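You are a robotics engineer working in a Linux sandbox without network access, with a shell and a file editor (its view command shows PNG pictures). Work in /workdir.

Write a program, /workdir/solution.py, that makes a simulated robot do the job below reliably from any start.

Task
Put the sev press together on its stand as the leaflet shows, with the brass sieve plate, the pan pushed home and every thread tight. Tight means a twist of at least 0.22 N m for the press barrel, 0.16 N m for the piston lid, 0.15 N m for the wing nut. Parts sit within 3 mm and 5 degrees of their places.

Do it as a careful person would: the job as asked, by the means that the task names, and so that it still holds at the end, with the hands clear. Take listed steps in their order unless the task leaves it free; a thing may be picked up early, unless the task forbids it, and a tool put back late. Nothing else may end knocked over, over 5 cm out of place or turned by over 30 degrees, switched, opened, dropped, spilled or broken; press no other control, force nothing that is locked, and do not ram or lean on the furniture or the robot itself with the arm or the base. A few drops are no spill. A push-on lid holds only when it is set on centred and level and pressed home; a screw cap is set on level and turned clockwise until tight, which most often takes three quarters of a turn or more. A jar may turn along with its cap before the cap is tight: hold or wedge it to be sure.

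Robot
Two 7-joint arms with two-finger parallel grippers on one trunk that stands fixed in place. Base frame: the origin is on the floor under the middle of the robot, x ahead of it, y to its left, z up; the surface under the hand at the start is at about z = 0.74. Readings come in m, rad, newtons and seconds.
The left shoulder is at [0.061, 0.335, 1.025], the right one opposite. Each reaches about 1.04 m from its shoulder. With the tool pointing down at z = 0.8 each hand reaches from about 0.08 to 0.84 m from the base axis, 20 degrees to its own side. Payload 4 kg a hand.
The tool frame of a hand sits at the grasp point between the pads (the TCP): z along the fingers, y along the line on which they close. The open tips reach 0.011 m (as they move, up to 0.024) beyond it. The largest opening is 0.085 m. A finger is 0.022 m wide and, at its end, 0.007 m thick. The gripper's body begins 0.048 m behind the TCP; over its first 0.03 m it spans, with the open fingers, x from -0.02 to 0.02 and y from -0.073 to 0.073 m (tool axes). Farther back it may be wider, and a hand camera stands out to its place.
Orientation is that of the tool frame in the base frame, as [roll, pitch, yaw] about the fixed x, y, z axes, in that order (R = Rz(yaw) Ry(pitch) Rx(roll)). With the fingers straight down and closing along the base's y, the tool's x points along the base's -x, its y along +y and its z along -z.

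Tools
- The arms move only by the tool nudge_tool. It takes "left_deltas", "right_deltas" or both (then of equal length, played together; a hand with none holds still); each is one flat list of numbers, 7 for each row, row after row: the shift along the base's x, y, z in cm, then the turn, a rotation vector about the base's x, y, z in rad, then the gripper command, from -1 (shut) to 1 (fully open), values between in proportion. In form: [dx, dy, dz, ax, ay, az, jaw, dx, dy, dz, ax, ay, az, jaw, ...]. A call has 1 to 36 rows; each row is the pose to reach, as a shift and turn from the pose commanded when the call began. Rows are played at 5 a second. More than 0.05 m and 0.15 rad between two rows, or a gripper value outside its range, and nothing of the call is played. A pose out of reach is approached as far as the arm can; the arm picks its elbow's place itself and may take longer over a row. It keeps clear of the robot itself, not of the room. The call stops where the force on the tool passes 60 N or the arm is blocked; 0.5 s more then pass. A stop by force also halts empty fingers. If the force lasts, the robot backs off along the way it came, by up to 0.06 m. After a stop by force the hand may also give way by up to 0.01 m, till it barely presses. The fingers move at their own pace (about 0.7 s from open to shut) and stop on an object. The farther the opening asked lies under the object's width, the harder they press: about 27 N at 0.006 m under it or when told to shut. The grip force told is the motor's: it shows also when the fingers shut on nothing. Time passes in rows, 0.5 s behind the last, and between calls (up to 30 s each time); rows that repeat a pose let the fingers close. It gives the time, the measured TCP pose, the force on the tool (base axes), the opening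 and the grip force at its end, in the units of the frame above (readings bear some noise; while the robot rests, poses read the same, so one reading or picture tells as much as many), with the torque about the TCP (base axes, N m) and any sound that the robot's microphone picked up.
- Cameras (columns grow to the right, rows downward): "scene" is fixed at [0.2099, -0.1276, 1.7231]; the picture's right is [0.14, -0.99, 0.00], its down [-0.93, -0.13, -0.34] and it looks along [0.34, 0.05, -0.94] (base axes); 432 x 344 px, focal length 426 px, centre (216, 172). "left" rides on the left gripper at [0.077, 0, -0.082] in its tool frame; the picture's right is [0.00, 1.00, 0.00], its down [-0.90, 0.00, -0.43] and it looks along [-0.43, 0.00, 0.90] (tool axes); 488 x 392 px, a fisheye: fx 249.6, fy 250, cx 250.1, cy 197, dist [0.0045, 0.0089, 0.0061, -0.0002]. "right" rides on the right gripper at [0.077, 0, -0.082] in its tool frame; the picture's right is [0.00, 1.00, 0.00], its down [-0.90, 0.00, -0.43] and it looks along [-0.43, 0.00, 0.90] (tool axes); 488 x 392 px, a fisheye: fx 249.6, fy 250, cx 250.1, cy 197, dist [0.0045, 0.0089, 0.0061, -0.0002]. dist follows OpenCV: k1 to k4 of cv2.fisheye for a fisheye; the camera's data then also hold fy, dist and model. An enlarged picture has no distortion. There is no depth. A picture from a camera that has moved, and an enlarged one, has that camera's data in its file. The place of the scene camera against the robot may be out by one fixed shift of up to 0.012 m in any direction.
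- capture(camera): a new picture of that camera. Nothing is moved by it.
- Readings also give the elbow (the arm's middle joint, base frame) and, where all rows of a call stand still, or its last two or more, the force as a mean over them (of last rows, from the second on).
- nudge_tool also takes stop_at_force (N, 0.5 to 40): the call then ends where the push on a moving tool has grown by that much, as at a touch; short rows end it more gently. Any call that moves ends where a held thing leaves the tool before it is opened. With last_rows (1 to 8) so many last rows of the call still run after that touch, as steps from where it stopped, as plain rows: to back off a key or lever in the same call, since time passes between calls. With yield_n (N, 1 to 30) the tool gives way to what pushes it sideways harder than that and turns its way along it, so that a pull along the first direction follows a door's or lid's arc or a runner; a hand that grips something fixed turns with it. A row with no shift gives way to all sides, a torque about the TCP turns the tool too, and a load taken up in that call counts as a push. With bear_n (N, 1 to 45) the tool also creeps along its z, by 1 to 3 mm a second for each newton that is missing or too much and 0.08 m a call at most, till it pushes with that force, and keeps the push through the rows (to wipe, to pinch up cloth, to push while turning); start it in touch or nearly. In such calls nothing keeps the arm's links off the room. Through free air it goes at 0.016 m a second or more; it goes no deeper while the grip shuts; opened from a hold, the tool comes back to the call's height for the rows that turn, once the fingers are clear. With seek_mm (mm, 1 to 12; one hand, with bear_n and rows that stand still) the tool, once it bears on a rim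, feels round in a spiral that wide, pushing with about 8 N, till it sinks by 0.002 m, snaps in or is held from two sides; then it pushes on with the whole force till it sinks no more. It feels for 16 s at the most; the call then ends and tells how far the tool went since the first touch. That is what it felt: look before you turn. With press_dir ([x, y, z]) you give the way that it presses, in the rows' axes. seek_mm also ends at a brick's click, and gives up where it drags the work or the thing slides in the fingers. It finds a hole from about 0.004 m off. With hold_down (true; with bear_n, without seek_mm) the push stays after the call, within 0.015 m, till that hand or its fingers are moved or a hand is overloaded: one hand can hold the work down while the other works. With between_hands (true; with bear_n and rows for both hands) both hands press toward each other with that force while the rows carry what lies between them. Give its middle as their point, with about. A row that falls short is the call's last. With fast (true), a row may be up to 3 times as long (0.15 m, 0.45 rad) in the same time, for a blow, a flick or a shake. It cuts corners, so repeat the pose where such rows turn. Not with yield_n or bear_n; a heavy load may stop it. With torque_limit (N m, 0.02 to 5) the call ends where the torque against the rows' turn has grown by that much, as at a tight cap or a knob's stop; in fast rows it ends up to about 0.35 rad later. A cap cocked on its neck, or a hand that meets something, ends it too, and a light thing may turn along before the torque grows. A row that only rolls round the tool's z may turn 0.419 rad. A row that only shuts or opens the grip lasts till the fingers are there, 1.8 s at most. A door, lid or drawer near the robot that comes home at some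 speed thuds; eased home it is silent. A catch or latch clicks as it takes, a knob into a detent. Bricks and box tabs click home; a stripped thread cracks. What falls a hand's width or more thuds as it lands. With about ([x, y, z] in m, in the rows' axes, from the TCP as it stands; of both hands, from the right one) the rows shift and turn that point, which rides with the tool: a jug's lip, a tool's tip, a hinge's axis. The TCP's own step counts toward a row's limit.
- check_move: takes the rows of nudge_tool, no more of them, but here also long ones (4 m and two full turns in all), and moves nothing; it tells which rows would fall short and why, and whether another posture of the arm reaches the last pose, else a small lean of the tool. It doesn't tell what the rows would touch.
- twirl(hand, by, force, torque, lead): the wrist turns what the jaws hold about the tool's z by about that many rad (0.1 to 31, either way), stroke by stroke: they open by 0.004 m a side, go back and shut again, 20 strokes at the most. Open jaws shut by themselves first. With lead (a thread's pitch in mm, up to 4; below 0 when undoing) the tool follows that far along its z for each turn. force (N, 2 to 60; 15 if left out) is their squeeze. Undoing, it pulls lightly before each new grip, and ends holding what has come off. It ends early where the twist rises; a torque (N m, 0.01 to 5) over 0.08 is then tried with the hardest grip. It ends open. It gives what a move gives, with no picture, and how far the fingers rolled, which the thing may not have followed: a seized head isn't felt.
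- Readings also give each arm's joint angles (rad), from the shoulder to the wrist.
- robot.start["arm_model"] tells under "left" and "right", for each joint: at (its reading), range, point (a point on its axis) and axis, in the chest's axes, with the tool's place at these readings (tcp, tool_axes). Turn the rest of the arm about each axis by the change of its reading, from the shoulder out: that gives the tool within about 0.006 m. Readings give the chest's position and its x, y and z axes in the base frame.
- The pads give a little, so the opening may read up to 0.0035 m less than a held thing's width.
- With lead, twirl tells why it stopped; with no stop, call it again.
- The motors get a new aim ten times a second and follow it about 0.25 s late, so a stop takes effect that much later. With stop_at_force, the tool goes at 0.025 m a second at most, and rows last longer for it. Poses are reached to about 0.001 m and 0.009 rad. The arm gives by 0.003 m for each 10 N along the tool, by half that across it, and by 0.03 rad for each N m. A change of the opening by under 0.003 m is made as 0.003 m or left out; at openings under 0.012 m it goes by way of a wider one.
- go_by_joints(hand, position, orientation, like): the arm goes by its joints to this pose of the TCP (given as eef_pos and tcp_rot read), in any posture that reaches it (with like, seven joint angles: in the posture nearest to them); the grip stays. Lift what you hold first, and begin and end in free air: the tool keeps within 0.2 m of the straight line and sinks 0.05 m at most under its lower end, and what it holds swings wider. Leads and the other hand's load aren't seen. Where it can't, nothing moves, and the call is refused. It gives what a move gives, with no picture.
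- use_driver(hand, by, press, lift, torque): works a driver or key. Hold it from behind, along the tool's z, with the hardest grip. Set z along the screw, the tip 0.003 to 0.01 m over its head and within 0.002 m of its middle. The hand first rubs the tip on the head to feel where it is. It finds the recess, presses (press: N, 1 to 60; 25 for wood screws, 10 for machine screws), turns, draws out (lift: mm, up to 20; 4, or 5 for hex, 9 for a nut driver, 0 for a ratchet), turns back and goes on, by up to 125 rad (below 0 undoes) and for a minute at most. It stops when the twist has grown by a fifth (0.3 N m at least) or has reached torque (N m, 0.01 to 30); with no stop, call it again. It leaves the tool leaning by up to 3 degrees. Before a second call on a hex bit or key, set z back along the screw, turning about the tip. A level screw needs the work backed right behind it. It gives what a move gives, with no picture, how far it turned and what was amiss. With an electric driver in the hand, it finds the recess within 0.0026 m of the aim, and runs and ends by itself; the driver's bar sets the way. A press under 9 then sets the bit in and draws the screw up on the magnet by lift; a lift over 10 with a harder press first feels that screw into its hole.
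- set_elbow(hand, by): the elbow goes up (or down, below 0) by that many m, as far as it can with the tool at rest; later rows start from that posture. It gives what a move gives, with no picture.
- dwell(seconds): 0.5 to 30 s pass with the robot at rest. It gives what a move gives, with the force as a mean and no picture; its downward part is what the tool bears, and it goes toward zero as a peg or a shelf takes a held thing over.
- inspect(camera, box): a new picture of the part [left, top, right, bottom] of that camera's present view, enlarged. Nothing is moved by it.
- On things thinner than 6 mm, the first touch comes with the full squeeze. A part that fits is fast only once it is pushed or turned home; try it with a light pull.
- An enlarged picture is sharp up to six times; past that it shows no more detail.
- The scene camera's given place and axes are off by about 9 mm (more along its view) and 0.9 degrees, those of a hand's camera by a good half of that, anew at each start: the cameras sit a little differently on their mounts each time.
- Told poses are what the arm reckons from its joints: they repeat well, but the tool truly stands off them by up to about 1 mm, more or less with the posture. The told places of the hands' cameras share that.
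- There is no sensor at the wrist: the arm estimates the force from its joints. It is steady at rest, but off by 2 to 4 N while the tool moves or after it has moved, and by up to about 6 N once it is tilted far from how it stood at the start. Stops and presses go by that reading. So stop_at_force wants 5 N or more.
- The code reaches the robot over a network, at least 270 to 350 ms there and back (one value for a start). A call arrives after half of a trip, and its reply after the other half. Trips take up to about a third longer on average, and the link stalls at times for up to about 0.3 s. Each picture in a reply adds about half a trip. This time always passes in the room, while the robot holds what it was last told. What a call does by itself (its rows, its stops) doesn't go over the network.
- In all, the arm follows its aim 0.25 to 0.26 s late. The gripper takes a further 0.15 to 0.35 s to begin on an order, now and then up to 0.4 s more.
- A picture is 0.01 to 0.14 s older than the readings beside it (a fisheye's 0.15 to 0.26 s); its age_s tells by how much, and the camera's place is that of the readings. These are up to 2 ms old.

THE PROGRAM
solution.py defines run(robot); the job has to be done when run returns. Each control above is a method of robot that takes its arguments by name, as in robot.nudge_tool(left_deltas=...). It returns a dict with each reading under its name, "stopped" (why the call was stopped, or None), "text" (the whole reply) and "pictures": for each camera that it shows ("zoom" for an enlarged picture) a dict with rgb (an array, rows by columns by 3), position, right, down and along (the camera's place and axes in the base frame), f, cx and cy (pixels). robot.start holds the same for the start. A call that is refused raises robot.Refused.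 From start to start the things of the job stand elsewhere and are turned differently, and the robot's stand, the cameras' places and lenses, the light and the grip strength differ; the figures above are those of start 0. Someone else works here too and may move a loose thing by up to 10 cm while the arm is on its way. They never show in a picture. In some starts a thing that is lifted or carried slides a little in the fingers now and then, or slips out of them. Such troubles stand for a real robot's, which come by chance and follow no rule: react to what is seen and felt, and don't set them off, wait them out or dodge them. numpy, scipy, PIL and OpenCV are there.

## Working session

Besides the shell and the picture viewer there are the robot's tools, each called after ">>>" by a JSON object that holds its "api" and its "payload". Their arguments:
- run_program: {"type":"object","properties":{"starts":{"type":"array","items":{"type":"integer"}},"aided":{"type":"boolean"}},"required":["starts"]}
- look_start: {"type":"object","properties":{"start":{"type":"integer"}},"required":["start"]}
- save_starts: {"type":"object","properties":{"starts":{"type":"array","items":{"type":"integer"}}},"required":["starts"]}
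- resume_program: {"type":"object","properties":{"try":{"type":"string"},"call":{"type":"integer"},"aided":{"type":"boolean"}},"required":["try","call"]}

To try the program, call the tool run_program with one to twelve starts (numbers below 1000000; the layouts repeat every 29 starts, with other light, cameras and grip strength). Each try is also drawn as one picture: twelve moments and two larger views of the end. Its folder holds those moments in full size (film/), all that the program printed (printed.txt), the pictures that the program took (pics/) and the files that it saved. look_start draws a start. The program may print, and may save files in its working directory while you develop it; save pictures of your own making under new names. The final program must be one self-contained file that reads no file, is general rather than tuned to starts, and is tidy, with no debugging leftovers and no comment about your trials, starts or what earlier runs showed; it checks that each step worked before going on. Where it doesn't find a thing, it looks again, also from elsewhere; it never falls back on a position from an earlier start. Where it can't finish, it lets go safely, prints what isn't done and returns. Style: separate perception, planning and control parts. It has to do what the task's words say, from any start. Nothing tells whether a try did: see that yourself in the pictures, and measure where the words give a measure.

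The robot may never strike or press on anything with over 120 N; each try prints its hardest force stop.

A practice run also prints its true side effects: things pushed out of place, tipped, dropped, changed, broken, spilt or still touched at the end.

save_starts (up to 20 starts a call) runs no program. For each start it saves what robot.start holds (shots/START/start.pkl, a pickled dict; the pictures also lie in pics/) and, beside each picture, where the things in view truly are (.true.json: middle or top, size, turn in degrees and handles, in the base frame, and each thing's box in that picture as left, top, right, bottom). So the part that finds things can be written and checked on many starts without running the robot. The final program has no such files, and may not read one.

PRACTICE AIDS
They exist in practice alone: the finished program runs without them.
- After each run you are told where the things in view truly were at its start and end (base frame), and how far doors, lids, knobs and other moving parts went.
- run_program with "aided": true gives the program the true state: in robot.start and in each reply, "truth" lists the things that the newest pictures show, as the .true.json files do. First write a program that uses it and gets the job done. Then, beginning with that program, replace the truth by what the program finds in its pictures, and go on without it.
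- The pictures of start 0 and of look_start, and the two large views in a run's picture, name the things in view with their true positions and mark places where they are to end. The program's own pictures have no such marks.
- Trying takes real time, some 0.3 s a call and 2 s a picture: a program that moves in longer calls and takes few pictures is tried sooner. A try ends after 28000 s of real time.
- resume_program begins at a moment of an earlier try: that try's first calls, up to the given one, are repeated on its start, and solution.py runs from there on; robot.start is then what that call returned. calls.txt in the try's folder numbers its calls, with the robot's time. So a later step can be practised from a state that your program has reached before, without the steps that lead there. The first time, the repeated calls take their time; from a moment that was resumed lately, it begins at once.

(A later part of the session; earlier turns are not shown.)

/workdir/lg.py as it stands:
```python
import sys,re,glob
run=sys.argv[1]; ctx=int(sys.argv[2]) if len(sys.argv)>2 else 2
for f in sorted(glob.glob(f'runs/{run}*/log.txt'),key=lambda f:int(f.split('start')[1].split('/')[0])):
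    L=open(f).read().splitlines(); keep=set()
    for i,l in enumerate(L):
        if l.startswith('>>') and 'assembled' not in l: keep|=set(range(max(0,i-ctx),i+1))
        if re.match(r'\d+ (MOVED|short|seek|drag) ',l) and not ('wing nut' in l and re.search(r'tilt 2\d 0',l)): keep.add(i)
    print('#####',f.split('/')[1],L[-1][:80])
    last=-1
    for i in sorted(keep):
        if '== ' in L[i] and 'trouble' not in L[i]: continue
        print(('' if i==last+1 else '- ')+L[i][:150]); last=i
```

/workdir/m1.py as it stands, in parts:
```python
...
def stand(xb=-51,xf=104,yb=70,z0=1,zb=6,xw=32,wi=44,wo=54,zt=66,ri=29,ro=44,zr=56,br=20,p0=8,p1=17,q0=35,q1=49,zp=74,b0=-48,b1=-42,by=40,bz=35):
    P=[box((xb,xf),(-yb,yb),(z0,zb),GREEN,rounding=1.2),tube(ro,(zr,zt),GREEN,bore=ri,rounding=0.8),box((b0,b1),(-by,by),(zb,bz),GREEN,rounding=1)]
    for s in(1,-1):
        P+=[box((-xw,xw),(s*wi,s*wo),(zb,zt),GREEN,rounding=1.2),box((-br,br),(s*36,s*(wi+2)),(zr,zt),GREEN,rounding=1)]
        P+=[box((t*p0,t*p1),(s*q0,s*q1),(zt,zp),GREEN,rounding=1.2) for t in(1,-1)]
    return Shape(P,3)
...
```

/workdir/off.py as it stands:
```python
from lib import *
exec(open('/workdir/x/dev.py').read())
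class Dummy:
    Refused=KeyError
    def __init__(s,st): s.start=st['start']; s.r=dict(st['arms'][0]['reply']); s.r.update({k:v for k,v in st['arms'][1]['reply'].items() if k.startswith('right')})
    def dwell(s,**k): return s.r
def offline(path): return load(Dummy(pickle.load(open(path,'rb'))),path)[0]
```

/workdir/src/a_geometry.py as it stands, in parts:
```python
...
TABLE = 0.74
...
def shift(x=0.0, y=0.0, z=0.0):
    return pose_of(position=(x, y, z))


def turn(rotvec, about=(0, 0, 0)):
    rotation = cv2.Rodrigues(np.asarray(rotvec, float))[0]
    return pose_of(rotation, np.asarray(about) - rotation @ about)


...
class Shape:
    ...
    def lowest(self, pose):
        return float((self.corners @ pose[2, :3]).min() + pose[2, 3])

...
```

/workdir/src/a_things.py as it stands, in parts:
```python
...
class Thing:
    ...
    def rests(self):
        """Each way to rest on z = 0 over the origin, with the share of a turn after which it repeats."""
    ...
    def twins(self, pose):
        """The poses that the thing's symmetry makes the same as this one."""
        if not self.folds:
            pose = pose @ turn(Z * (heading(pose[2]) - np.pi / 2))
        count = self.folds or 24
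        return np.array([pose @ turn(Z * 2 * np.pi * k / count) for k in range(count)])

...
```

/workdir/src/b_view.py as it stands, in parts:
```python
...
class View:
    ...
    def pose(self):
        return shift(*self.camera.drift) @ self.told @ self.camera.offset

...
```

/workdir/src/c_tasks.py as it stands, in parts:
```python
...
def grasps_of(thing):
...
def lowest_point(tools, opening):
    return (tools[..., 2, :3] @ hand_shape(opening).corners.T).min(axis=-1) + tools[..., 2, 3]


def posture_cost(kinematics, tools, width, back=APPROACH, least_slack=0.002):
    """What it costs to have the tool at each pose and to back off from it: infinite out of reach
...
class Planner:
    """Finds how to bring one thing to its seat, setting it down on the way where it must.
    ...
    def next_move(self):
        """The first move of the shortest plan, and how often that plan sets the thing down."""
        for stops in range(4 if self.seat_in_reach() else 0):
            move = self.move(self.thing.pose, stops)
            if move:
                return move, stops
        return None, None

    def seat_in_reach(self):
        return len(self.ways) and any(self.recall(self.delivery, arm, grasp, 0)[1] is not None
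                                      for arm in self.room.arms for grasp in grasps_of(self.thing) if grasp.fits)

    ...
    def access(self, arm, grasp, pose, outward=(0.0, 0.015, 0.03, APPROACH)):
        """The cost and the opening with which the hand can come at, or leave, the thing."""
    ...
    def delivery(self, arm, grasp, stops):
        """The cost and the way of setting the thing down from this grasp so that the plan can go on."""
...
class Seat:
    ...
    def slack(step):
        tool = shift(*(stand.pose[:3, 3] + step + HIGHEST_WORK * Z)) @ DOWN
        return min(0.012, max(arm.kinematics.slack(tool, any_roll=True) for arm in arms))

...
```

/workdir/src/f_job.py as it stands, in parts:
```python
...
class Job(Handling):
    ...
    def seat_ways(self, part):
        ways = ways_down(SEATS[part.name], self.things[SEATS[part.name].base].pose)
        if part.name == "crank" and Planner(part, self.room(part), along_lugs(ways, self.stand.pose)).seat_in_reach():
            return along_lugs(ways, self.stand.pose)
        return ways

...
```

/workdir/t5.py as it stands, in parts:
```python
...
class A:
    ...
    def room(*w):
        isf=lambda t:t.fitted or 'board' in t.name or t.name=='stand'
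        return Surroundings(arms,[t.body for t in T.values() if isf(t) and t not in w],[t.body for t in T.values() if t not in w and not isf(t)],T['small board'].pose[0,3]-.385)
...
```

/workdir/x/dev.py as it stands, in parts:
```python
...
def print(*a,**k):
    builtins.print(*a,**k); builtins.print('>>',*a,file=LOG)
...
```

>>> {"api": "run_program", "payload": {"starts": [17,22,55,56,57,30,32,34], "aided": true}}

```text
start 17: the program ran to its end; ended at 1728 s after 627 calls; force stops 0; side effects: none; picture: runs/047_start17/film.png
truly, at the start (base frame, m): press stand middle [0.703, 0.045, 0.777], turned 100.0 degrees; catch pan middle [0.797, 0.322, 0.771], turned -88.0 degrees; lugged cup middle [0.661, 0.305, 0.762], turned -11.0 degrees; brass sieve plate middle [0.748, 0.205, 0.759], turned -88.0 degrees; crank middle [0.676, -0.298, 0.759], turned 158.0 degrees; press barrel middle [0.847, -0.158, 0.775], turned -101.0 degrees; piston lid middle [0.782, -0.28, 0.769], turned 93.0 degrees; wing nut middle [0.708, -0.205, 0.757], turned 171.0 degrees; barrel board middle [0.756, -0.18, 0.748], turned -90.0 degrees
truly, at the end (base frame, m): press stand middle [0.68, 0.048, 0.777], turned 100.0 degrees; catch pan middle [0.662, 0.045, 0.769], turned 100.0 degrees; lugged cup middle [0.653, 0.044, 0.808], turned -81.0 degrees; crank middle [0.633, 0.068, 0.941], turned 129.0 degrees; press barrel middle [0.653, 0.044, 0.844], turned -85.0 degrees; piston lid middle [0.653, 0.044, 0.904], turned 130.0 degrees; wing nut middle [0.652, 0.044, 0.944], turned -18.0 degrees
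Looking for the crank.
The press is assembled.

start 22: the program ran to its end; ended at 1704 s after 598 calls; force stops 0; side effects: none; picture: runs/047_start22/film.png
truly, at the start (base frame, m): press stand middle [0.642, 0.044, 0.777], turned -95.0 degrees; catch pan middle [0.633, 0.321, 0.771], turned 56.0 degrees; lugged cup middle [0.524, 0.246, 0.762], turned 92.0 degrees; brass sieve plate middle [0.607, 0.196, 0.759], turned -86.0 degrees; crank middle [0.511, -0.201, 0.769], turned 59.0 degrees; press barrel middle [0.699, -0.107, 0.775], turned -132.0 degrees; piston lid middle [0.688, -0.255, 0.779], turned -68.0 degrees; wing nut middle [0.498, -0.314, 0.747], turned -54.0 degrees; barrel board middle [0.606, -0.18, 0.748], turned -90.0 degrees; cup and plate board middle [0.613, 0.256, 0.749], turned -86.0 degrees; steel slot plate middle [0.682, 0.201, 0.759], turned -86.0 degrees
truly, at the end (base frame, m): press stand middle [0.63, 0.045, 0.777], turned -95.0 degrees; catch pan middle [0.647, 0.043, 0.769], turned -95.0 degrees; lugged cup middle [0.657, 0.042, 0.808], turned 84.0 degrees; crank middle [0.641, 0.017, 0.941], turned -123.0 degrees; press barrel middle [0.657, 0.042, 0.844], turned -92.0 degrees; piston lid middle [0.657, 0.042, 0.904], turned 58.0 degrees; wing nut middle [0.657, 0.042, 0.944], turned -123.0 degrees; cup and plate board middle [0.613, 0.256, 0.749], turned -86.0 degrees; barrel board middle [0.606, -0.18, 0.748], turned -90.0 degrees; steel slot plate middle [0.682, 0.201, 0.759], turned -86.0 degrees
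Trouble: the left arm was stopped: stopped in row 5 (left hand): the held thing left the tool; the commanded pose is now the measured one.
The press is assembled.

start 55: the program ran to its end; ended at 1669 s after 567 calls; force stops 0; side effects: none; picture: runs/047_start55/film.png
truly, at the start (base frame, m): press stand middle [0.658, 0.005, 0.777], turned 171.0 degrees; catch pan middle [0.659, 0.275, 0.771], turned -90.0 degrees; lugged cup middle [0.515, 0.257, 0.762], turned -104.0 degrees; brass sieve plate middle [0.606, 0.16, 0.759], turned -90.0 degrees; crank middle [0.538, -0.255, 0.769], turned 173.0 degrees; press barrel middle [0.696, -0.167, 0.775], turned 129.0 degrees; piston lid middle [0.698, -0.336, 0.779], turned -3.0 degrees; wing nut middle [0.504, -0.305, 0.757], turned 127.0 degrees; barrel board middle [0.606, -0.228, 0.748], turned -99.0 degrees; cup and plate board middle [0.616, 0.22, 0.749], turned -90.0 degrees; steel slot plate middle [0.681, 0.16, 0.759], turned -90.0 degrees
truly, at the end (base frame, m): press stand middle [0.644, 0.006, 0.777], turned 172.0 degrees; catch pan middle [0.641, -0.012, 0.769], turned 172.0 degrees; lugged cup middle [0.64, -0.021, 0.808], turned 171.0 degrees; crank middle [0.614, -0.005, 0.941], turned 147.0 degrees; press barrel middle [0.64, -0.021, 0.844], turned -116.0 degrees; piston lid middle [0.64, -0.021, 0.904], turned -32.0 degrees; wing nut middle [0.64, -0.021, 0.944], turned -114.0 degrees; barrel board middle [0.606, -0.228, 0.748], turned -98.0 degrees; cup and plate board middle [0.616, 0.22, 0.749], turned -90.0 degrees
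Looking for the lid.
The press is assembled.

start 56: the program ran to its end; ended at 2812 s after 1031 calls; force stops 0; side effects: none; picture: runs/047_start56/film.png
truly, at the start (base frame, m): press stand middle [0.626, 0.094, 0.777], turned 104.0 degrees; catch pan middle [0.663, 0.364, 0.771], turned -90.0 degrees; lugged cup middle [0.523, 0.335, 0.762], turned -93.0 degrees; brass sieve plate middle [0.609, 0.249, 0.759], turned -90.0 degrees; crank middle [0.468, -0.127, 0.759], turned 75.0 degrees; press barrel middle [0.667, -0.071, 0.775], turned -119.0 degrees; piston lid middle [0.703, -0.213, 0.769], turned 101.0 degrees; wing nut middle [0.557, -0.284, 0.747], turned 137.0 degrees; barrel board middle [0.606, -0.13, 0.748], turned -90.0 degrees; cup and plate board middle [0.62, 0.309, 0.749], turned -90.0 degrees; steel slot plate middle [0.684, 0.249, 0.759], turned -90.0 degrees
truly, at the end (base frame, m): press stand middle [0.533, 0.09, 0.777], turned 99.0 degrees; catch pan middle [0.515, 0.088, 0.769], turned 99.0 degrees; lugged cup middle [0.506, 0.087, 0.808], turned 98.0 degrees; crank middle [0.489, 0.062, 0.941], turned -124.0 degrees; press barrel middle [0.506, 0.087, 0.844], turned -79.0 degrees; piston lid middle [0.505, 0.087, 0.904], turned -34.0 degrees; wing nut middle [0.505, 0.087, 0.944], turned -9.0 degrees; cup and plate board middle [0.62, 0.309, 0.749], turned -90.0 degrees; steel slot plate middle [0.684, 0.249, 0.759], turned -90.0 degrees; barrel board middle [0.606, -0.13, 0.748], turned -90.0 degrees
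Looking for the stand.
Putting the wing nut aside.
Putting the wing nut aside.
Putting the wing nut aside.
Trouble: the left arm was stopped: stopped in row 6 (left hand): the held thing left the tool; the commanded pose is now the measured one.
Looking for the wing nut.
Putting the wing nut aside.
Trouble: the left arm was stopped: stopped in row 4 (left hand): the held thing left the tool; the commanded pose is now the measured one.
Looking for the wing nut.
Trouble: the left arm was stopped: stopped in row 16 (left hand): the held thing left the tool; the commanded pose is now the measured one.
Looking for the wing nut.
Putting the wing nut aside.
Putting the wing nut aside.
Trouble: the left arm was stopped: stopped in row 5 (left hand): the held thing left the tool; the commanded pose is now the measured one.
Looking for the wing nut.
Looking for the wing nut.
The press is assembled.

start 57: the program ran to its end; ended at 2194 s after 654 calls; force stops 0; side effects: none; picture: runs/047_start57/film.png
truly, at the start (base frame, m): press stand middle [0.652, 0.09, 0.777], turned -90.0 degrees; catch pan middle [0.718, 0.366, 0.771], turned -94.0 degrees; lugged cup middle [0.567, 0.23, 0.762], turned -97.0 degrees; brass sieve plate middle [0.658, 0.255, 0.759], turned -94.0 degrees; crank middle [0.652, -0.094, 0.769], turned 4.0 degrees; press barrel middle [0.658, -0.034, 0.775], turned -157.0 degrees; piston lid middle [0.655, -0.258, 0.77], turned -139.0 degrees; wing nut middle [0.592, -0.169, 0.757], turned -91.0 degrees; barrel board middle [0.656, -0.13, 0.748], turned -90.0 degrees; cup and plate board middle [0.672, 0.314, 0.749], turned -94.0 degrees; steel slot plate middle [0.733, 0.25, 0.759], turned -94.0 degrees
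truly, at the end (base frame, m): press stand middle [0.639, 0.092, 0.777], turned -90.0 degrees; catch pan middle [0.657, 0.092, 0.769], turned -90.0 degrees; lugged cup middle [0.666, 0.092, 0.808], turned -91.0 degrees; crank middle [0.678, 0.064, 0.941], turned -68.0 degrees; press barrel middle [0.666, 0.092, 0.844], turned -56.0 degrees; piston lid middle [0.666, 0.092, 0.904], turned -157.0 degrees; wing nut middle [0.666, 0.092, 0.944], turned 76.0 degrees; cup and plate board middle [0.672, 0.314, 0.749], turned -94.0 degrees
Trouble: the barrel does not get tight.
Trouble: the barrel does not get tight.
Trouble: the left arm was stopped: stopped in row 4 (left hand): the held thing left the tool; the commanded pose is now the measured one.
Putting the wing nut aside.
The press is assembled.

start 30: the program ran to its end; ended at 1807 s after 635 calls; force stops 0; side effects: none; picture: runs/047_start30/film.png
truly, at the start (base frame, m): press stand middle [0.652, -0.059, 0.777], turned 17.0 degrees; catch pan middle [0.659, 0.225, 0.771], turned -90.0 degrees; lugged cup middle [0.536, 0.232, 0.762], turned -46.0 degrees; brass sieve plate middle [0.606, 0.11, 0.759], turned -90.0 degrees; crank middle [0.541, -0.258, 0.776], turned 42.0 degrees; press barrel middle [0.705, -0.235, 0.775], turned -179.0 degrees; piston lid middle [0.703, -0.357, 0.779], turned -32.0 degrees; wing nut middle [0.559, -0.402, 0.747], turned 93.0 degrees; barrel board middle [0.606, -0.28, 0.748], turned -90.0 degrees; cup and plate board middle [0.616, 0.17, 0.749], turned -90.0 degrees; steel slot plate middle [0.681, 0.11, 0.759], turned -90.0 degrees
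truly, at the end (base frame, m): press stand middle [0.652, -0.059, 0.777], turned 17.0 degrees; catch pan middle [0.647, -0.042, 0.769], turned 17.0 degrees; lugged cup middle [0.644, -0.033, 0.808], turned 16.0 degrees; crank middle [0.623, -0.055, 0.941], turned -133.0 degrees; press barrel middle [0.644, -0.033, 0.844], turned 84.0 degrees; piston lid middle [0.644, -0.033, 0.904], turned 138.0 degrees; wing nut middle [0.644, -0.033, 0.944], turned 50.0 degrees; barrel board middle [0.606, -0.28, 0.748], turned -90.0 degrees; cup and plate board middle [0.616, 0.17, 0.749], turned -90.0 degrees
Looking for the barrel.
Putting the wing nut aside.
The press is assembled.

start 32: the program ran to its end; ended at 2619 s after 960 calls; force stops 0; side effects: none; picture: runs/047_start32/film.png
truly, at the start (base frame, m): press stand middle [0.642, 0.105, 0.777], turned -13.0 degrees; catch pan middle [0.759, 0.375, 0.771], turned -90.0 degrees; lugged cup middle [0.61, 0.3, 0.762], turned 62.0 degrees; brass sieve plate middle [0.706, 0.26, 0.759], turned -90.0 degrees; crank middle [0.651, -0.263, 0.764], turned -90.0 degrees; press barrel middle [0.76, -0.046, 0.775], turned -133.0 degrees; piston lid middle [0.725, -0.177, 0.779], turned -127.0 degrees; wing nut middle [0.613, -0.269, 0.747], turned -54.0 degrees; barrel board middle [0.706, -0.13, 0.748], turned -90.0 degrees
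truly, at the end (base frame, m): press stand middle [0.642, 0.105, 0.777], turned -13.0 degrees; catch pan middle [0.646, 0.122, 0.769], turned -13.0 degrees; lugged cup middle [0.649, 0.132, 0.808], turned -14.0 degrees; crank middle [0.619, 0.135, 0.941], turned 173.0 degrees; press barrel middle [0.649, 0.132, 0.844], turned -83.0 degrees; piston lid middle [0.649, 0.132, 0.904], turned 84.0 degrees; wing nut middle [0.649, 0.132, 0.944], turned -159.0 degrees; cup and plate board middle [0.716, 0.32, 0.749], turned -90.0 degrees
Trouble: no hand can get there.
Trouble: no hand can get there.
Trouble: no hand can get there.
Trouble: no hand can get there.
Trouble: no hand can get there.
Trouble: no hand can get there.
Setting the press upright.
Trouble: no hand can get there.
Trouble: no hand can get there.
Trouble: no hand can get there.
Setting the press upright.
Trouble: no hand can get there.
Trouble: no hand can get there.
Trouble: no hand can get there.
Trouble: no hand can get there.
Setting the press upright.
Setting the press upright.
Trouble: no hand can get there.
Not done: pan.

start 34: the program ran to its end; ended at 771 s after 356 calls; force stops 0; side effects: none; picture: runs/047_start34/film.png
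truly, at the start (base frame, m): press stand middle [0.586, -0.045, 0.777], turned -102.0 degrees; catch pan middle [0.661, 0.233, 0.771], turned -92.0 degrees; lugged cup middle [0.549, 0.221, 0.762], turned -92.0 degrees; brass sieve plate middle [0.604, 0.12, 0.759], turned -92.0 degrees; crank middle [0.461, -0.341, 0.759], turned 52.0 degrees; press barrel middle [0.62, -0.191, 0.775], turned -74.0 degrees; piston lid middle [0.721, -0.308, 0.779], turned -43.0 degrees; wing nut middle [0.568, -0.314, 0.757], turned 73.0 degrees; barrel board middle [0.606, -0.28, 0.748], turned -90.0 degrees; cup and plate board middle [0.616, 0.179, 0.749], turned -92.0 degrees; steel slot plate middle [0.679, 0.117, 0.759], turned -92.0 degrees
truly, at the end (base frame, m): press stand middle [0.586, -0.045, 0.777], turned -102.0 degrees; catch pan middle [0.603, -0.049, 0.769], turned -102.0 degrees; lugged cup middle [0.612, -0.051, 0.808], turned -102.0 degrees; brass sieve plate middle [0.591, 0.076, 0.751], turned -93.0 degrees; crank middle [0.461, -0.341, 0.759], turned 52.0 degrees; press barrel middle [0.62, -0.191, 0.775], turned -74.0 degrees; piston lid middle [0.721, -0.308, 0.779], turned -43.0 degrees; wing nut middle [0.568, -0.314, 0.757], turned 73.0 degrees; barrel board middle [0.606, -0.28, 0.748], turned -90.0 degrees; cup and plate board middle [0.616, 0.179, 0.749], turned -92.0 degrees
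Trouble: the left arm was stopped: stopped in row 6 (left hand): the held thing left the tool; the commanded pose is now the measured one.
Looking for the sieve plate.
Trouble: the sieve plate cannot be taken to its place.
Trouble: the sieve plate cannot be taken to its place.
Trouble: the sieve plate cannot be taken to its place.
Trouble: the sieve plate cannot be taken to its place.
Trouble: the sieve plate cannot be taken to its place.
Trouble: the sieve plate cannot be taken to its place.
Trouble: the sieve plate cannot be taken to its place.
Trouble: the sieve plate cannot be taken to its place.
Trouble: the sieve plate cannot be taken to its place.
Trouble: the sieve plate cannot be taken to its place.
Trouble: the sieve plate cannot be taken to its place.
Trouble: the sieve plate cannot be taken to its place.
Trouble: the sieve plate cannot be taken to its place.
Not done: sieve plate, barrel, lid, crank, wing nut.
```

```bash
cd /workdir; python lg.py 047_start32 4 | head -60; python lg.py 047_start34 4 | head -30
```

```text
##### 047_start32 960 == end cpu 224 rss 353 clock 2618.4
- 134 MOVED catch pan [ 3. 10.  0.] yaw -13.00 -13.00 tilt 0 0
- 191 MOVED brass sieve plate [ -1.   0. -19.] yaw -90.00 -91.00 tilt 1 0
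- 210 MOVED piston lid [ -3. -11.   0.] yaw -106.00 -106.00 tilt 90 90
- 545 misfit wing nut [-0.4 -0.7  0.2] 46.0mm
551 examine stand 0.48 at[643 106 777] tilt0 yaw-103 err[1 1 0] T0,-13 d[ 0.3  0.2 -0. ] 0.1deg
556 lean 0.24 1.00
560 examine pan 0.48 at[647 123 769] tilt0 yaw-103 err[1 1 0] T0,-13 d[-1.2 -1.9  0.4] 3.9deg
>> Trouble: no hand can get there.
- 573 lean 0.25 1.00
579 examine stand 0.49 at[643 106 777] tilt0 yaw-103 err[1 1 0] T0,-13 d[0.3 0.3 0. ] 0.2deg
585 lean 0.24 1.00
590 examine pan 0.45 at[648 124 768] tilt2 yaw-104 err[ 2  2 -1] T0,-13 d[ 1.2  1.3 -1.5] 2.4deg
>> Trouble: no hand can get there.
- 602 lean 0.24 1.00
607 examine stand 0.50 at[643 106 777] tilt0 yaw-103 err[1 1 0] T0,-13 d[-0.2 -0.  -0.1] 0.1deg
612 lean 0.24 1.00
617 examine pan 0.49 at[648 123 769] tilt0 yaw-103 err[2 1 0] T0,-13 d[-0.8 -1.1  1.2] 2.4deg
>> Trouble: no hand can get there.
- 628 lean 0.24 1.00
633 examine stand 0.49 at[643 105 777] tilt0 yaw-103 err[1 0 0] T0,-13 d[-0.  -0.1  0.2] 0.2deg
638 lean 0.25 1.00
644 examine pan 0.52 at[648 123 769] tilt0 yaw-103 err[2 1 0] T0,-13 d[ 0.1 -0.1  0.1] 0.0deg
>> Trouble: no hand can get there.
- 655 lean 0.25 1.00
660 examine stand 0.49 at[643 106 777] tilt0 yaw-103 err[1 1 0] T0,-13 d[0.2 0.4 0.1] 0.2deg
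665 lean 0.25 1.00
670 examine pan 0.46 at[649 124 768] tilt3 yaw-104 err[ 3  2 -1] T0,-13 d[ 0.9  1.3 -0.6] 3.4deg
>> Trouble: no hand can get there.
- 682 lean 0.25 1.00
687 examine stand 0.49 at[643 105 777] tilt0 yaw-103 err[1 0 0] T0,-13 d[ 0.1 -0.1 -0. ] 0.1deg
692 lean 0.25 1.00
697 examine pan 0.47 at[648 123 769] tilt0 yaw-103 err[2 1 0] T0,-13 d[-1.  -1.1  1. ] 3.4deg
>> Trouble: no hand can get there.
697 == trouble cpu 180 rss 353 clock 1967.6
703 examine stand 0.54 at[643 106 777] tilt0 yaw-103 err[1 1 0] T0,-13 d[ 0.1  0.5 -0.5] 0.2deg
709 lean 0.25 1.50
>> Setting the press upright.
721 lean 0.25 1.00
726 examine stand 0.53 at[643 106 777] tilt0 yaw-103 err[1 1 0] T0,-13 d[-0.  -0.4 -0.2] 0.2deg
731 lean 0.24 1.00
735 examine pan 0.50 at[647 123 769] tilt0 yaw-103 err[1 1 0] T0,-13 d[-0.3 -0.4 -0.5] 0.0deg
>> Trouble: no hand can get there.
- 747 lean 0.23 1.00
753 examine stand 0.52 at[643 105 777] tilt0 yaw-103 err[1 0 0] T0,-13 d[-0.  -0.1  0.1] 0.1deg
758 lean 0.24 0.50
762 examine pan 0.50 at[647 123 769] tilt0 yaw-103 err[1 1 0] T0,-13 d[0.1 0.3 0.4] 0.1deg
>> Trouble: no hand can get there.
- 773 lean 0.24 0.50
779 examine stand 0.52 at[643 106 777] tilt0 yaw-103 err[1 1 0] T0,-13 d[-0.3  0.1 -0.2] 0.2deg
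784 lean 0.24 1.00
788 examine pan 0.50 at[647 123 769] tilt0 yaw-103 err[1 1 0] T0,-13 d[-0.  -0.1 -0.4] 0.1deg
>> Trouble: no hand can get there.
788 == trouble cpu 196 rss 353 clock 2200.4
794 examine stand 0.53 at[643 106 777] tilt0 yaw-103 err[1 1 0] T0,-13 d[-0.1  0.  -0.1] 0.1deg
799 lean 0.24 1.50
>> Setting the press upright.
811 lean 0.25 1.00
817 examine stand 0.51 at[643 105 777] tilt0 yaw-103 err[1 0 0] T0,-13 d[ 0.2 -0.2  0. ] 0.0deg
823 lean 0.24 1.00
##### 047_start34 356 == end cpu 167 rss 380 clock 771.0
- 124 MOVED catch pan [ 9. -3.  0.] yaw -102.00 -102.00 tilt 0 0
- 162 plan sieve plate 0 left c0.2 lean 0>0 w49 o71
166 neighbour slot plate 1.29
168 hover sieve plate 1.02 at[603 120 760] tilt0 yaw69 err[-1  0  1] T0,-92 d[-0.2 -0.1 -0.2] 0.1deg
170 grip 49.2mm 49.4mm [-0.3  1.4 -0.1]
>> Trouble: the left arm was stopped: stopped in row 6 (left hand): the held thing left the tool; the commanded pose is now the measured one.
172 == trouble cpu 103 rss 327 clock 441.1
177 examine stand 0.54 at[585 -44 778] tilt0 yaw168 err[-1  1  1] T0,-102 d[0.4 0.1 0.8] 0.3deg
179 examine sieve plate 0.09 at[590  51 758] tilt0 yaw4 err[ -1 -25   7] T0,-93 d[16.8 10.2 11.1] 0.3deg
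>> Looking for the sieve plate.
194 examine sieve plate 0.69 at[591  76 751] tilt0 yaw-1 err[0 0 0] T0,-93
194 plan sieve plate
198 examine sieve plate 0.63 at[591  76 751] tilt0 yaw-2 err[0 0 0] T0,-93 d[-0.3  0.1 -0.3] 0.1deg
>> Trouble: the sieve plate cannot be taken to its place.
- 203 examine stand 0.48 at[586 -45 776] tilt0 yaw168 err[ 0  0 -1] T0,-102 d[ 1.  -0.6 -0.9] 0.3deg
207 examine sieve plate 0.70 at[591  76 751] tilt0 yaw-5 err[0 0 0] T0,-93 d[ 0.2  0.1 -0.4] 0.0deg
207 plan sieve plate
211 examine sieve plate 0.64 at[591  76 751] tilt0 yaw-8 err[0 0 0] T0,-93 d[ 0. -0. -0.] 0.0deg
>> Trouble: the sieve plate cannot be taken to its place.
- 216 examine stand 0.46 at[586 -44 776] tilt0 yaw168 err[ 0  1 -1] T0,-102 d[-0.1  0.2 -0.6] 0.2deg
220 examine sieve plate 0.69 at[591  76 751] tilt0 yaw-12 err[0 0 0] T0,-93 d[ 0.  -0.1 -0. ] 0.0deg
220 plan sieve plate
224 examine sieve plate 0.64 at[591  76 751] tilt0 yaw-19 err[0 0 0] T0,-93 d[-0.2 -0.1 -0.3] 0.0deg
>> Trouble: the sieve plate cannot be taken to its place.
- 229 examine stand 0.47 at[586 -44 776] tilt0 yaw168 err[ 0  1 -1] T0,-102 d[ 0.1  0.  -0.9] 0.2deg
233 examine sieve plate 0.69 at[591  76 751] tilt0 yaw-25 err[0 0 0] T0,-93 d[ 0.2  0.1 -0.2] 0.0deg
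233 plan sieve plate
237 examine sieve plate 0.64 at[591  76 751] tilt0 yaw-26 err[0 0 0] T0,-93 d[-0.2 -0.1 -0.2] 0.0deg
>> Trouble: the sieve plate cannot be taken to its place.
```

```bash
cd /workdir && python lg.py 047_start57 8 | head -60; python lg.py 047_start56 3 | head -70
```

```text
##### 047_start57 654 == end cpu 172 rss 389 clock 2193.4
- 97 MOVED press stand [-13.   2.   0.] yaw -90.00 -90.00 tilt 0 0
97 drag [-20.   0.   0.] [-13.8   1.6   0.6] [ 8.9 -1.2 -2.4]
- 137 MOVED catch pan [11.  0.  0.] yaw -89.00 -90.00 tilt 0 0
- 196 MOVED brass sieve plate [ -1.   1. -18.] yaw -99.00 -97.00 tilt 1 0
- 256 creep [-0.1 -0.2  0.2] 74.5mm
258 twirl 6.28 False 3
258 creep [ 0.  -0.3  0.7] 74.5mm
260 twirl 6.28 False 3
260 creep [-0.3 -0.4  1.9] 74.7mm
262 twirl 6.28 False 3
262 creep [-0.2 -1.9  1.3] 74.0mm
264 twirl 6.28 False 3
>> Trouble: the barrel does not get tight.
- 282 creep [ 0.1 -0.2  1.4] 74.7mm
284 twirl 6.28 False 3
284 creep [-0.5  0.4  0.7] 74.7mm
286 twirl 6.28 False 3
286 creep [ 0.9 -0.7  0.9] 74.7mm
288 twirl 6.28 False 3
288 creep [ 0.4 -0.5  1.7] 74.7mm
290 twirl 6.28 False 3
>> Trouble: the barrel does not get tight.
- 328 hover lid 0.81 at[ 656 -259  770] tilt90 yaw-139 err[ 1 -1  0] T90,-139 d[ 0.3 -0.   0.1] 0.1deg
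330 grip 58.5mm 59.4mm [ 1.2  0.4 -1.3]
335 in hand lid 1.22 at[416   6 804] tilt2 yaw-180 err[ 0  2 -1] T2,-168 d[ 0.   5.1 -0.8] 2.2deg
336 set down [ 0.5 -0.2 -0.4]
343 examine lid 0.43 at[418  -1 781] tilt0 yaw-175 err[1 0 1] T0,-168 d[ 0.7 -0.9  0.8] 0.1deg
343 plan lid 0 left c0.2 lean 0>0 w59 o81
350 hover lid 1.14 at[417  -1 780] tilt0 yaw53 err[0 0 0] T0,-168 d[-0.8 -0.1 -0.2] 0.0deg
352 grip 58.7mm 59.4mm [-0.3 -0.4 -0.1]
>> Trouble: the left arm was stopped: stopped in row 4 (left hand): the held thing left the tool; the commanded pose is now the measured one.
- 435 base lid 1.70 1.00 at[666  92 904] tilt0 yaw-64 err[0 0 0] T0,-154 d[-0.5  0.4 -0.1] 0.0deg
438 descend 0.2mm [-0.6 -2.7  2.2] stopped in row 4 (left hand): the force on the tool changed by as much as was asked; the c
- 445 examine crank 0.51 at[679  63 939] tilt5 yaw-64 err[-1  0  0] T5,-64 d[ 0.5 -1.5 -2.8] 5.1deg
- 449 examine wing nut 0.66 at[ 592 -169  756] tilt91 yaw-91 err[ 0  0 -1] T90,-91 d[-0.   0.7 -1.1] 0.8deg
449 plan wing nut
453 examine wing nut 0.68 at[ 592 -170  757] tilt91 yaw-91 err[ 0 -1  0] T90,-91 d[-0.1 -0.4 -0.7] 0.4deg
>> Putting the wing nut aside.
##### 047_start56 1031 == end cpu 387 rss 394 clock 2811.7
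- 68 MOVED press stand [-60.  -1.   0.] yaw 104.00 102.00 tilt 0 0
- 69 MOVED press stand [-33.  -3.   0.] yaw 102.00 99.00 tilt 0 0
- 110 examine wing nut 0.53 at[ 557 -284  748] tilt90 yaw137 err[0 0 1] T90,137
- 112 examine stand 0.09 at[618 103 777] tilt0 yaw-174 err[85 13  0] T0,99 d[-8.4  8.  -0.7] 172.5deg
>> Looking for the stand.
- 149 seek pan caught 5 [ 0.6 -1.8 -2.3] [ 5.37 -1.88  8.3 ]
- 175 MOVED catch pan [-9. -2.  1.] yaw 100.00 99.00 tilt 0 1
- 234 MOVED brass sieve plate [  0.   0. -17.] yaw -123.00 -122.00 tilt 0 0
- 432 examine wing nut 0.50 at[349  82 747] tilt90 yaw150 err[1 1 0] T90,150 d[-1.3  2.3 -0.4] 16.9deg
432 plan wing nut
436 examine wing nut 0.52 at[349  81 747] tilt90 yaw150 err[1 0 0] T90,150 d[ 0.  -0.3 -0.3] 0.4deg
>> Putting the wing nut aside.
- 457 examine wing nut 0.50 at[351  81 747] tilt89 yaw116 err[1 0 0] T90,116 d[-0.  -0.4 -0.2] 1.4deg
457 plan wing nut
461 examine wing nut 0.49 at[351  81 747] tilt91 yaw116 err[1 0 0] T90,116 d[ 0.5 -0.  -0.8] 1.8deg
>> Putting the wing nut aside.
- 484 examine wing nut 0.53 at[401   0 748] tilt89 yaw151 err[0 0 1] T90,151 d[-0.   0.1  0.6] 0.5deg
484 plan wing nut
488 examine wing nut 0.51 at[401   0 749] tilt88 yaw151 err[0 0 2] T90,151 d[ 0.5 -0.2  1.3] 1.3deg
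>> Putting the wing nut aside.
- 516 hover wing nut 1.24 at[400   0 748] tilt89 yaw-178 err[0 0 1] T90,-178 d[-0.1 -0.4 -0. ] 0.0deg
520 floor [0.3 0.2 1.9]
521 grip 35.2mm 35.4mm [ 1.1 -0.2  0.2]
>> Trouble: the left arm was stopped: stopped in row 6 (left hand): the held thing left the tool; the commanded pose is now the measured one.
- 536 examine stand 0.42 at[533  91 777] tilt1 yaw9 err[0 1 0] T0,99 d[ 0.3 -0.2  0.4] 0.7deg
541 lean 0.24 0.0mm
545 examine wing nut 30.0mm at[ 351 -366  750] tilt180 yaw167 err[ 22 -69   3] T120,89 d[15.   3.  -7.3] 154.4deg
>> Looking for the wing nut.
560 examine wing nut 0.54 at[ 329 -296  748] tilt120 yaw-91 err[0 1 1] T120,89
560 plan wing nut
565 examine wing nut 0.56 at[ 328 -296  747] tilt120 yaw-91 err[-1  1  0] T120,89 d[-1.  -0.  -0.3] 0.1deg
>> Putting the wing nut aside.
- 623 hover wing nut 1.25 at[398   0 748] tilt90 yaw-1 err[0 0 1] T90,-1 d[ 0.2 -1.1  0. ] 0.0deg
627 floor [-0.1  0.1  2.1]
628 grip 35.2mm 35.4mm [1.7 0.6 2.8]
>> Trouble: the left arm was stopped: stopped in row 4 (left hand): the held thing left the tool; the commanded pose is now the measured one.
- 634 MOVED wing nut [ 10.   5. -13.] yaw -142.00 163.00 tilt 17 0
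641 examine stand 0.42 at[533  91 777] tilt1 yaw9 err[0 1 0] T0,99 d[ 0.1  0.1 -0. ] 0.7deg
646 lean 0.24 0.0mm
649 examine wing nut 30.0mm at[ 344 -351  750] tilt180 yaw0 err[ -92 -126    0] T0,163 d[15.  -1.5 -7.3] 154.9deg
>> Looking for the wing nut.
- 665 plan wing nut 0 left c0.4 lean 15>15 w36 o58
672 hover wing nut 0.87 at[ 437 -224  750] tilt0 yaw-16 err[1 1 0] T0,163 d[ 0.3 -0.  -0. ] 0.1deg
674 grip 35.7mm 35.6mm [3.1 0.4 2.3]
>> Trouble: the left arm was stopped: stopped in row 16 (left hand): the held thing left the tool; the commanded pose is now the measured one.
- 677 MOVED wing nut [-1.  8. -1.] yaw 11.00 5.00 tilt 92 120
684 examine stand 0.45 at[533  90 777] tilt0 yaw9 err[0 0 0] T0,99 d[-0.2 -0.2  0.1] 0.3deg
688 lean 0.25 0.0mm
690 examine wing nut 30.0mm at[362  99 756] tilt0 yaw42 err[ -51 -124    9] T120,5 d[0. 0. 0.] 1.8deg
>> Looking for the wing nut.
706 examine wing nut 0.62 at[413 223 747] tilt120 yaw-175 err[0 0 0] T120,5
706 plan wing nut
712 examine wing nut 0.57 at[413 223 747] tilt120 yaw-175 err[0 0 0] T120,5 d[0.1 0.5 0. ] 0.0deg
>> Putting the wing nut aside.
- 735 examine wing nut 0.52 at[403  -1 749] tilt120 yaw144 err[0 1 2] T120,-36 d[-0.3  0.4  1.3] 0.2deg
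735 plan wing nut
739 examine wing nut 0.51 at[403  -1 748] tilt120 yaw144 err[0 1 1] T120,-36 d[-0.1 -0.3  0.9] 0.0deg
>> Putting the wing nut aside.
- 773 hover wing nut 1.34 at[400 -80 747] tilt120 yaw54 err[0 1 0] T120,54 d[-0.3 -0.   0.1] 0.1deg
777 floor [-0.1 -0.   2. ]
778 grip 36.1mm 35.4mm [0.6 0.  4.1]
>> Trouble: the left arm was stopped: stopped in row 5 (left hand): the held thing left the tool; the commanded pose is now the measured one.
- 781 MOVED wing nut [17. -3. -5.] yaw -85.00 -96.00 tilt 55 120
787 examine stand 0.47 at[533  91 777] tilt0 yaw9 err[0 1 0] T0,99 d[-0.   0.1  0.3] 0.3deg
791 lean 0.24 0.0mm
793 examine wing nut 0.14 at[414 -60 745] tilt120 yaw36 err[-12 -16  -2] T120,-96 d[14.2 10.3 -7.4] 124.1deg
>> Looking for the wing nut.
- 850 set down [-0.3 -0.3 -0.8]
851 MOVED wing nut [ 7.  7. -3.] yaw 164.00 164.00 tilt 26 0
```

```bash
cd /workdir && sed -n '/== sieve plate cpu/,/== barrel cpu/p' runs/047_start57/log.txt | cut -c1-220; grep -h "twirl" runs/047_start57/calls.txt | head -3; ls runs/047_start57/*.pkl runs/047_start56/*.pkl runs/047_start34/*.pkl | xargs -n1 basename | tr '\n' ' '
```

```text
202 == sieve plate cpu 100 rss 329 clock 493.0
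206 examine barrel 0.51 at[657 -34 775] tilt90 yaw-153 err[-1  0  0] T89,-157 d[-0.2  0.1  0.6] 0.2deg
206 plan barrel 1 right c0.3 lean 35>55 w50 o72
212 neighbour crank 1.53
214 hover barrel 1.15 at[657 -34 775] tilt90 yaw-153 err[-1  0  0] T89,-157 d[ 0.2  0.5 -0.2] 0.1deg
216 grip 48.8mm 50.0mm [ 0.9  1.2 -2.5]
221 in hand barrel 0.80 at[417   1 803] tilt1 yaw-0 err[0 0 0] T0,-79 d[ 0.  -0.   0.9] 0.6deg
222 set down [-0.3  1.  -0.2]
229 examine barrel 0.45 at[416   2 777] tilt0 yaw6 err[-1  0  0] T0,-79 d[-0.4  1.  -0.4] 0.0deg
229 plan barrel 0 left c0.1 lean 0>0 w50 o72
235 hover barrel 1.15 at[416   2 777] tilt0 yaw40 err[-1  0  0] T0,-79 d[ 0.  -0.2 -0.1] 0.1deg
237 grip 49.5mm 50.0mm [-0.1 -0.2 -0.4]
240 in hand barrel 1.07 at[600 118 885] tilt1 yaw76 err[-1  0  0] T0,-43 d[ 0.1  0.1 -0.3] 0.7deg
242 base cup 0.94 0.38 at[667  92 808] tilt0 yaw-90 err[ 0 -1  0] T0,-90 d[ 0.5 -0.1 -0. ] 0.0deg
244 descend -0.6mm [ 0.3  0.  -1.7] stopped in row 25 (left hand): the force on the tool changed by as much as was asked; the 
246 == barrel on cpu 110 rss 347 clock 603.5
250 examine barrel 0.43 at[666  91 849] tilt0 yaw73 err[ 0 -1 -1] T0,-44 d[ 0.3 -0.8 -1.5] 0.1deg
252 creep [ -0.5  -0.4 -29.7] 68.5mm
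254 twirl 6.28 False 3
254 creep [ 0.1 -0.1  0.3] 74.5mm
256 twirl 6.28 False 3
256 creep [-0.1 -0.2  0.2] 74.5mm
258 twirl 6.28 False 3
258 creep [ 0.  -0.3  0.7] 74.5mm
260 twirl 6.28 False 3
260 creep [-0.3 -0.4  1.9] 74.7mm
262 twirl 6.28 False 3
262 creep [-0.2 -1.9  1.3] 74.0mm
264 twirl 6.28 False 3
>> Trouble: the barrel does not get tight.
265 == trouble cpu 111 rss 347 clock 837.6
272 examine stand 0.59 at[638  92 776] tilt0 yaw-180 err[-1  0 -1] T0,-90 d[ 0.1 -0.1 -0.9] 0.2deg
276 examine barrel 0.43 at[666  91 844] tilt0 yaw-84 err[0 0 0] T0,-52 d[ 0.1 -1.2  0.1] 0.1deg
278 creep [  0.3   0.7 -31.6] 68.0mm
280 twirl 6.28 False 5
280 creep [ 0.1 -0.3  3.1] 74.7mm
282 twirl 6.28 False 3
282 creep [ 0.1 -0.2  1.4] 74.7mm
284 twirl 6.28 False 3
284 creep [-0.5  0.4  0.7] 74.7mm
286 twirl 6.28 False 3
286 creep [ 0.9 -0.7  0.9] 74.7mm
288 twirl 6.28 False 3
288 creep [ 0.4 -0.5  1.7] 74.7mm
290 twirl 6.28 False 3
>> Trouble: the barrel does not get tight.
291 == trouble cpu 112 rss 347 clock 1120.8
298 examine stand 0.59 at[638  92 776] tilt0 yaw-180 err[-1  0 -1] T0,-90 d[-0.   0.  -0.9] 0.2deg
302 examine barrel 0.43 at[666  91 845] tilt0 yaw-91 err[0 0 1] T0,-54 d[ 0.1 -1.4  0.5] 0.1deg
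304 creep [  0.5   0.7 -28.5] 68.8mm
306 twirl 6.28 False 4
306 creep [-1.4 -1.   0.3] 74.7mm
308 twirl 4.14 True the twist at the wrist rose to the torque asked for 4
313 examine barrel 0.41 at[666  92 844] tilt0 yaw-102 err[0 0 0] T0,-53 d[-0.1 -0.6  0. ] 0.1deg
316 misfit barrel [ 0.6 -0.1  0. ] 69.2mm
316 == barrel cpu 113 rss 347 clock 1240.5
254 643.1 s twirl
256 677.5 s twirl
258 712.3 s twirl
116.pkl 130.pkl 154.pkl 158.pkl 172.pkl 198.pkl 211.pkl 224.pkl 237.pkl 250.pkl 263.pkl 276.pkl 289.pkl 302.pkl 315.pkl 328.pkl 341.pkl 354.pkl 356.pkl 87.pkl 1006.pkl 1031.pkl 110.pkl 164.pkl 181.pkl 210.pkl 214.pkl 235.pkl 241.pkl 282.pkl 301.pkl 344.pkl 363.pkl 399.pkl 403.pkl 527.pkl 633.pkl 676.pkl 780.pkl 904.pkl 129.pkl 144.pkl 172.pkl 176.pkl 197.pkl 202.pkl 246.pkl 265.pkl 291.pkl 316.pkl 354.pkl 385.pkl 404.pkl 440.pkl 445.pkl 518.pkl 626.pkl 654.pkl 87.pkl 
```

```bash
cd /workdir && sed -n '/== crank cpu/,/== trouble cpu/p' runs/047_start56/log.txt | cut -c1-170; cat > t21.py <<'E'
from off import *
job=offline('runs/047_start56/403.pkl'); th=job.things['wing nut']; room=job.room(th)
print(job.edge,room.best_spot,job.stand.pose[:3,3])
for yaw,tilt in((151,88),(151,90),(-178,90)):
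    th.pose=shift(.401,0,TABLE)@turn(Z*np.radians(yaw))@turn(X*np.radians(tilt-90))@th.rests[1][0]
    th.pose=shift(z=TABLE-th.shape.lowest(th.pose))@th.pose
    pl=Planner(th,room,job.seat_ways(th)); print(yaw,tilt,pl.seat_in_reach())
    for g in grasps_of(th):
        if g.grounded:
          for arm in room.arms:
            T=th.twins(th.pose)@g.tool; c=posture_cost(arm.kinematics,T,g.width)
            ok=~((np.abs(T[:,2,1])>.08)|(T[:,2,2]>-.95))
            for k in np.flatnonzero(ok): print('  ',arm.side,c[k].round(2),((lowest_point(T[k],g.width)-TABLE)*1e3).round(1),arm.kinematics.slack(T[k]).round(3),round(pl.access(arm,g,th.twins(th.pose)[k])[0],2),[round(pl.delivery(arm,g,s)[0],2) for s in (1,)])
    m,s=pl.next_move(); print(s,m and m.cost)
E
python t21.py | head -60
```

```text
403 == crank cpu 160 rss 347 clock 1167.6
409 examine wing nut 0.51 at[ 557 -283  747] tilt90 yaw137 err[0 1 0] T90,137 d[-0.2  0.6 -1. ] 0.0deg
409 plan wing nut 2 right c1.4 lean 0>0 w35 o57
416 hover wing nut 1.24 at[ 557 -284  748] tilt90 yaw137 err[0 0 1] T90,137 d[-0.1 -1.   0. ] 0.0deg
420 floor [ 0.1 -0.1  1.6]
421 grip 36.1mm 35.4mm [-0.9  0.6  2.8]
425 in hand wing nut 1.16 at[350  80 772] tilt90 yaw150 err[ 0 -1 -1] T90,151 d[-0.5 -1.  -0.7] 0.5deg
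426 set down [-0.2 -0.6 -0.7]
432 examine wing nut 0.50 at[349  82 747] tilt90 yaw150 err[1 1 0] T90,150 d[-1.3  2.3 -0.4] 16.9deg
432 plan wing nut
436 examine wing nut 0.52 at[349  81 747] tilt90 yaw150 err[1 0 0] T90,150 d[ 0.  -0.3 -0.3] 0.4deg
>> Putting the wing nut aside.
442 hover wing nut 1.02 at[348  82 748] tilt90 yaw150 err[0 1 1] T90,150 d[-0.3  0.3 -0.1] 0.0deg
444 grip 31.5mm 32.7mm [0.3 1.3 0.4]
447 set down [ 0.4  0.2 -0. ]
453 examine wing nut 0.45 at[351  81 747] tilt90 yaw116 err[1 0 0] T90,116 d[ 0.5  1.1 -0.2] 17.2deg
457 examine wing nut 0.50 at[351  81 747] tilt89 yaw116 err[1 0 0] T90,116 d[-0.  -0.4 -0.2] 1.4deg
457 plan wing nut
461 examine wing nut 0.49 at[351  81 747] tilt91 yaw116 err[1 0 0] T90,116 d[ 0.5 -0.  -0.8] 1.8deg
>> Putting the wing nut aside.
468 hover wing nut 1.04 at[350  82 748] tilt91 yaw116 err[0 1 1] T90,116 d[-1.   1.1  0.2] 0.3deg
470 grip 12.0mm 12.6mm [ 0.4 -2.6  0.7]
474 set down [-0.  -0.1 -0.2]
480 examine wing nut 0.51 at[401   0 749] tilt89 yaw151 err[0 0 2] T90,151 d[1.1 0.4 1.2] 18.7deg
484 examine wing nut 0.53 at[401   0 748] tilt89 yaw151 err[0 0 1] T90,151 d[-0.   0.1  0.6] 0.5deg
484 plan wing nut
488 examine wing nut 0.51 at[401   0 749] tilt88 yaw151 err[0 0 2] T90,151 d[ 0.5 -0.2  1.3] 1.3deg
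>> Putting the wing nut aside.
495 hover wing nut 1.14 at[401   0 748] tilt88 yaw151 err[0 0 1] T90,151 d[-0.4  0.2  0. ] 0.2deg
497 grip 32.0mm 33.2mm [ 1.9 -2.1  2. ]
500 set down [-0.2  0.2  0.3]
506 examine wing nut 0.52 at[400   0 748] tilt90 yaw-178 err[0 0 1] T90,-178 d[0.4 0.1 0.9] 18.1deg
510 examine wing nut 0.49 at[400   0 749] tilt89 yaw-178 err[0 0 2] T90,-178 d[ 0.1 -0.2  0.9] 0.9deg
510 plan wing nut 1 left c2.5 lean 2>64 w35 o57
516 hover wing nut 1.24 at[400   0 748] tilt89 yaw-178 err[0 0 1] T90,-178 d[-0.1 -0.4 -0. ] 0.0deg
520 floor [0.3 0.2 1.9]
521 grip 35.2mm 35.4mm [ 1.1 -0.2  0.2]
>> Trouble: the left arm was stopped: stopped in row 6 (left hand): the held thing left the tool; the commanded pose is now the measured one.
527 == trouble cpu 228 rss 383 clock 1496.4
0.23100000000000007 [0.4 0. ] [0.5056 0.0862 0.74  ]
151 88 True
   left 0.2 1.0 0.019 inf [inf]
   right inf 1.0 -0.021 inf [inf]
   left 0.2 1.0 0.019 inf [np.float64(0.58)]
   right 0.01 1.0 0.046 inf [np.float64(0.76)]
   left 0.12 1.8 0.024 0.24 [inf]
   right inf 1.8 -0.013 0.24 [inf]
   left 0.15 1.8 0.024 inf [np.float64(1.17)]
   right 0.16 1.8 0.018 inf [inf]
   left 0.15 1.8 0.024 inf [np.float64(1.17)]
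   right 0.16 1.8 0.018 inf [inf]
   left 0.12 1.8 0.024 0.24 [inf]
   right inf 1.8 -0.013 0.24 [inf]
   left 0.2 1.0 0.019 inf [np.float64(0.58)]
   right 0.01 1.0 0.046 inf [np.float64(0.76)]
   left 0.2 1.0 0.019 inf [inf]
   right inf 1.0 -0.021 inf [inf]
2 1.3875848912157955
151 90 True
   left inf 0.3 0.019 inf [inf]
   right inf 0.3 -0.022 inf [inf]
   left inf 0.3 0.019 inf [np.float64(0.58)]
   right inf 0.3 0.052 inf [np.float64(0.76)]
   left 0.15 1.6 0.022 0.35 [inf]
   right inf 1.6 -0.015 0.35 [inf]
   left 0.17 1.6 0.022 inf [np.float64(1.17)]
   right 0.09 1.6 0.023 inf [inf]
   left 0.17 1.6 0.022 inf [np.float64(1.17)]
   right 0.09 1.6 0.023 inf [inf]
   left 0.15 1.6 0.022 0.35 [inf]
   right inf 1.6 -0.015 0.35 [inf]
   left inf 0.3 0.019 inf [np.float64(0.58)]
   right inf 0.3 0.052 inf [np.float64(0.76)]
   left inf 0.3 0.019 inf [inf]
   right inf 0.3 -0.022 inf [inf]
2 1.5191225962123553
-178 90 True
   left inf 0.3 0.003 inf [inf]
   right inf 0.3 0.019 inf [inf]
   left inf 0.3 0.003 inf [np.float64(0.58)]
   right inf 0.3 0.045 inf [np.float64(0.76)]
   left 0.13 1.6 0.022 0.35 [inf]
   right 0.17 1.6 0.023 0.35 [inf]
   left 0.19 1.6 0.022 0.35 [np.float64(1.17)]
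   right 0.12 1.6 0.023 0.35 [inf]
   left 0.19 1.6 0.022 0.35 [np.float64(1.17)]
   right 0.12 1.6 0.023 0.35 [inf]
   left 0.13 1.6 0.022 0.35 [inf]
   right 0.17 1.6 0.023 0.35 [inf]
   left inf 0.3 0.003 inf [np.float64(0.58)]
   right inf 0.3 0.045 inf [np.float64(0.76)]
   left inf 0.3 0.003 inf [inf]
   right inf 0.3 0.019 inf [inf]
1 2.116839157881034
```

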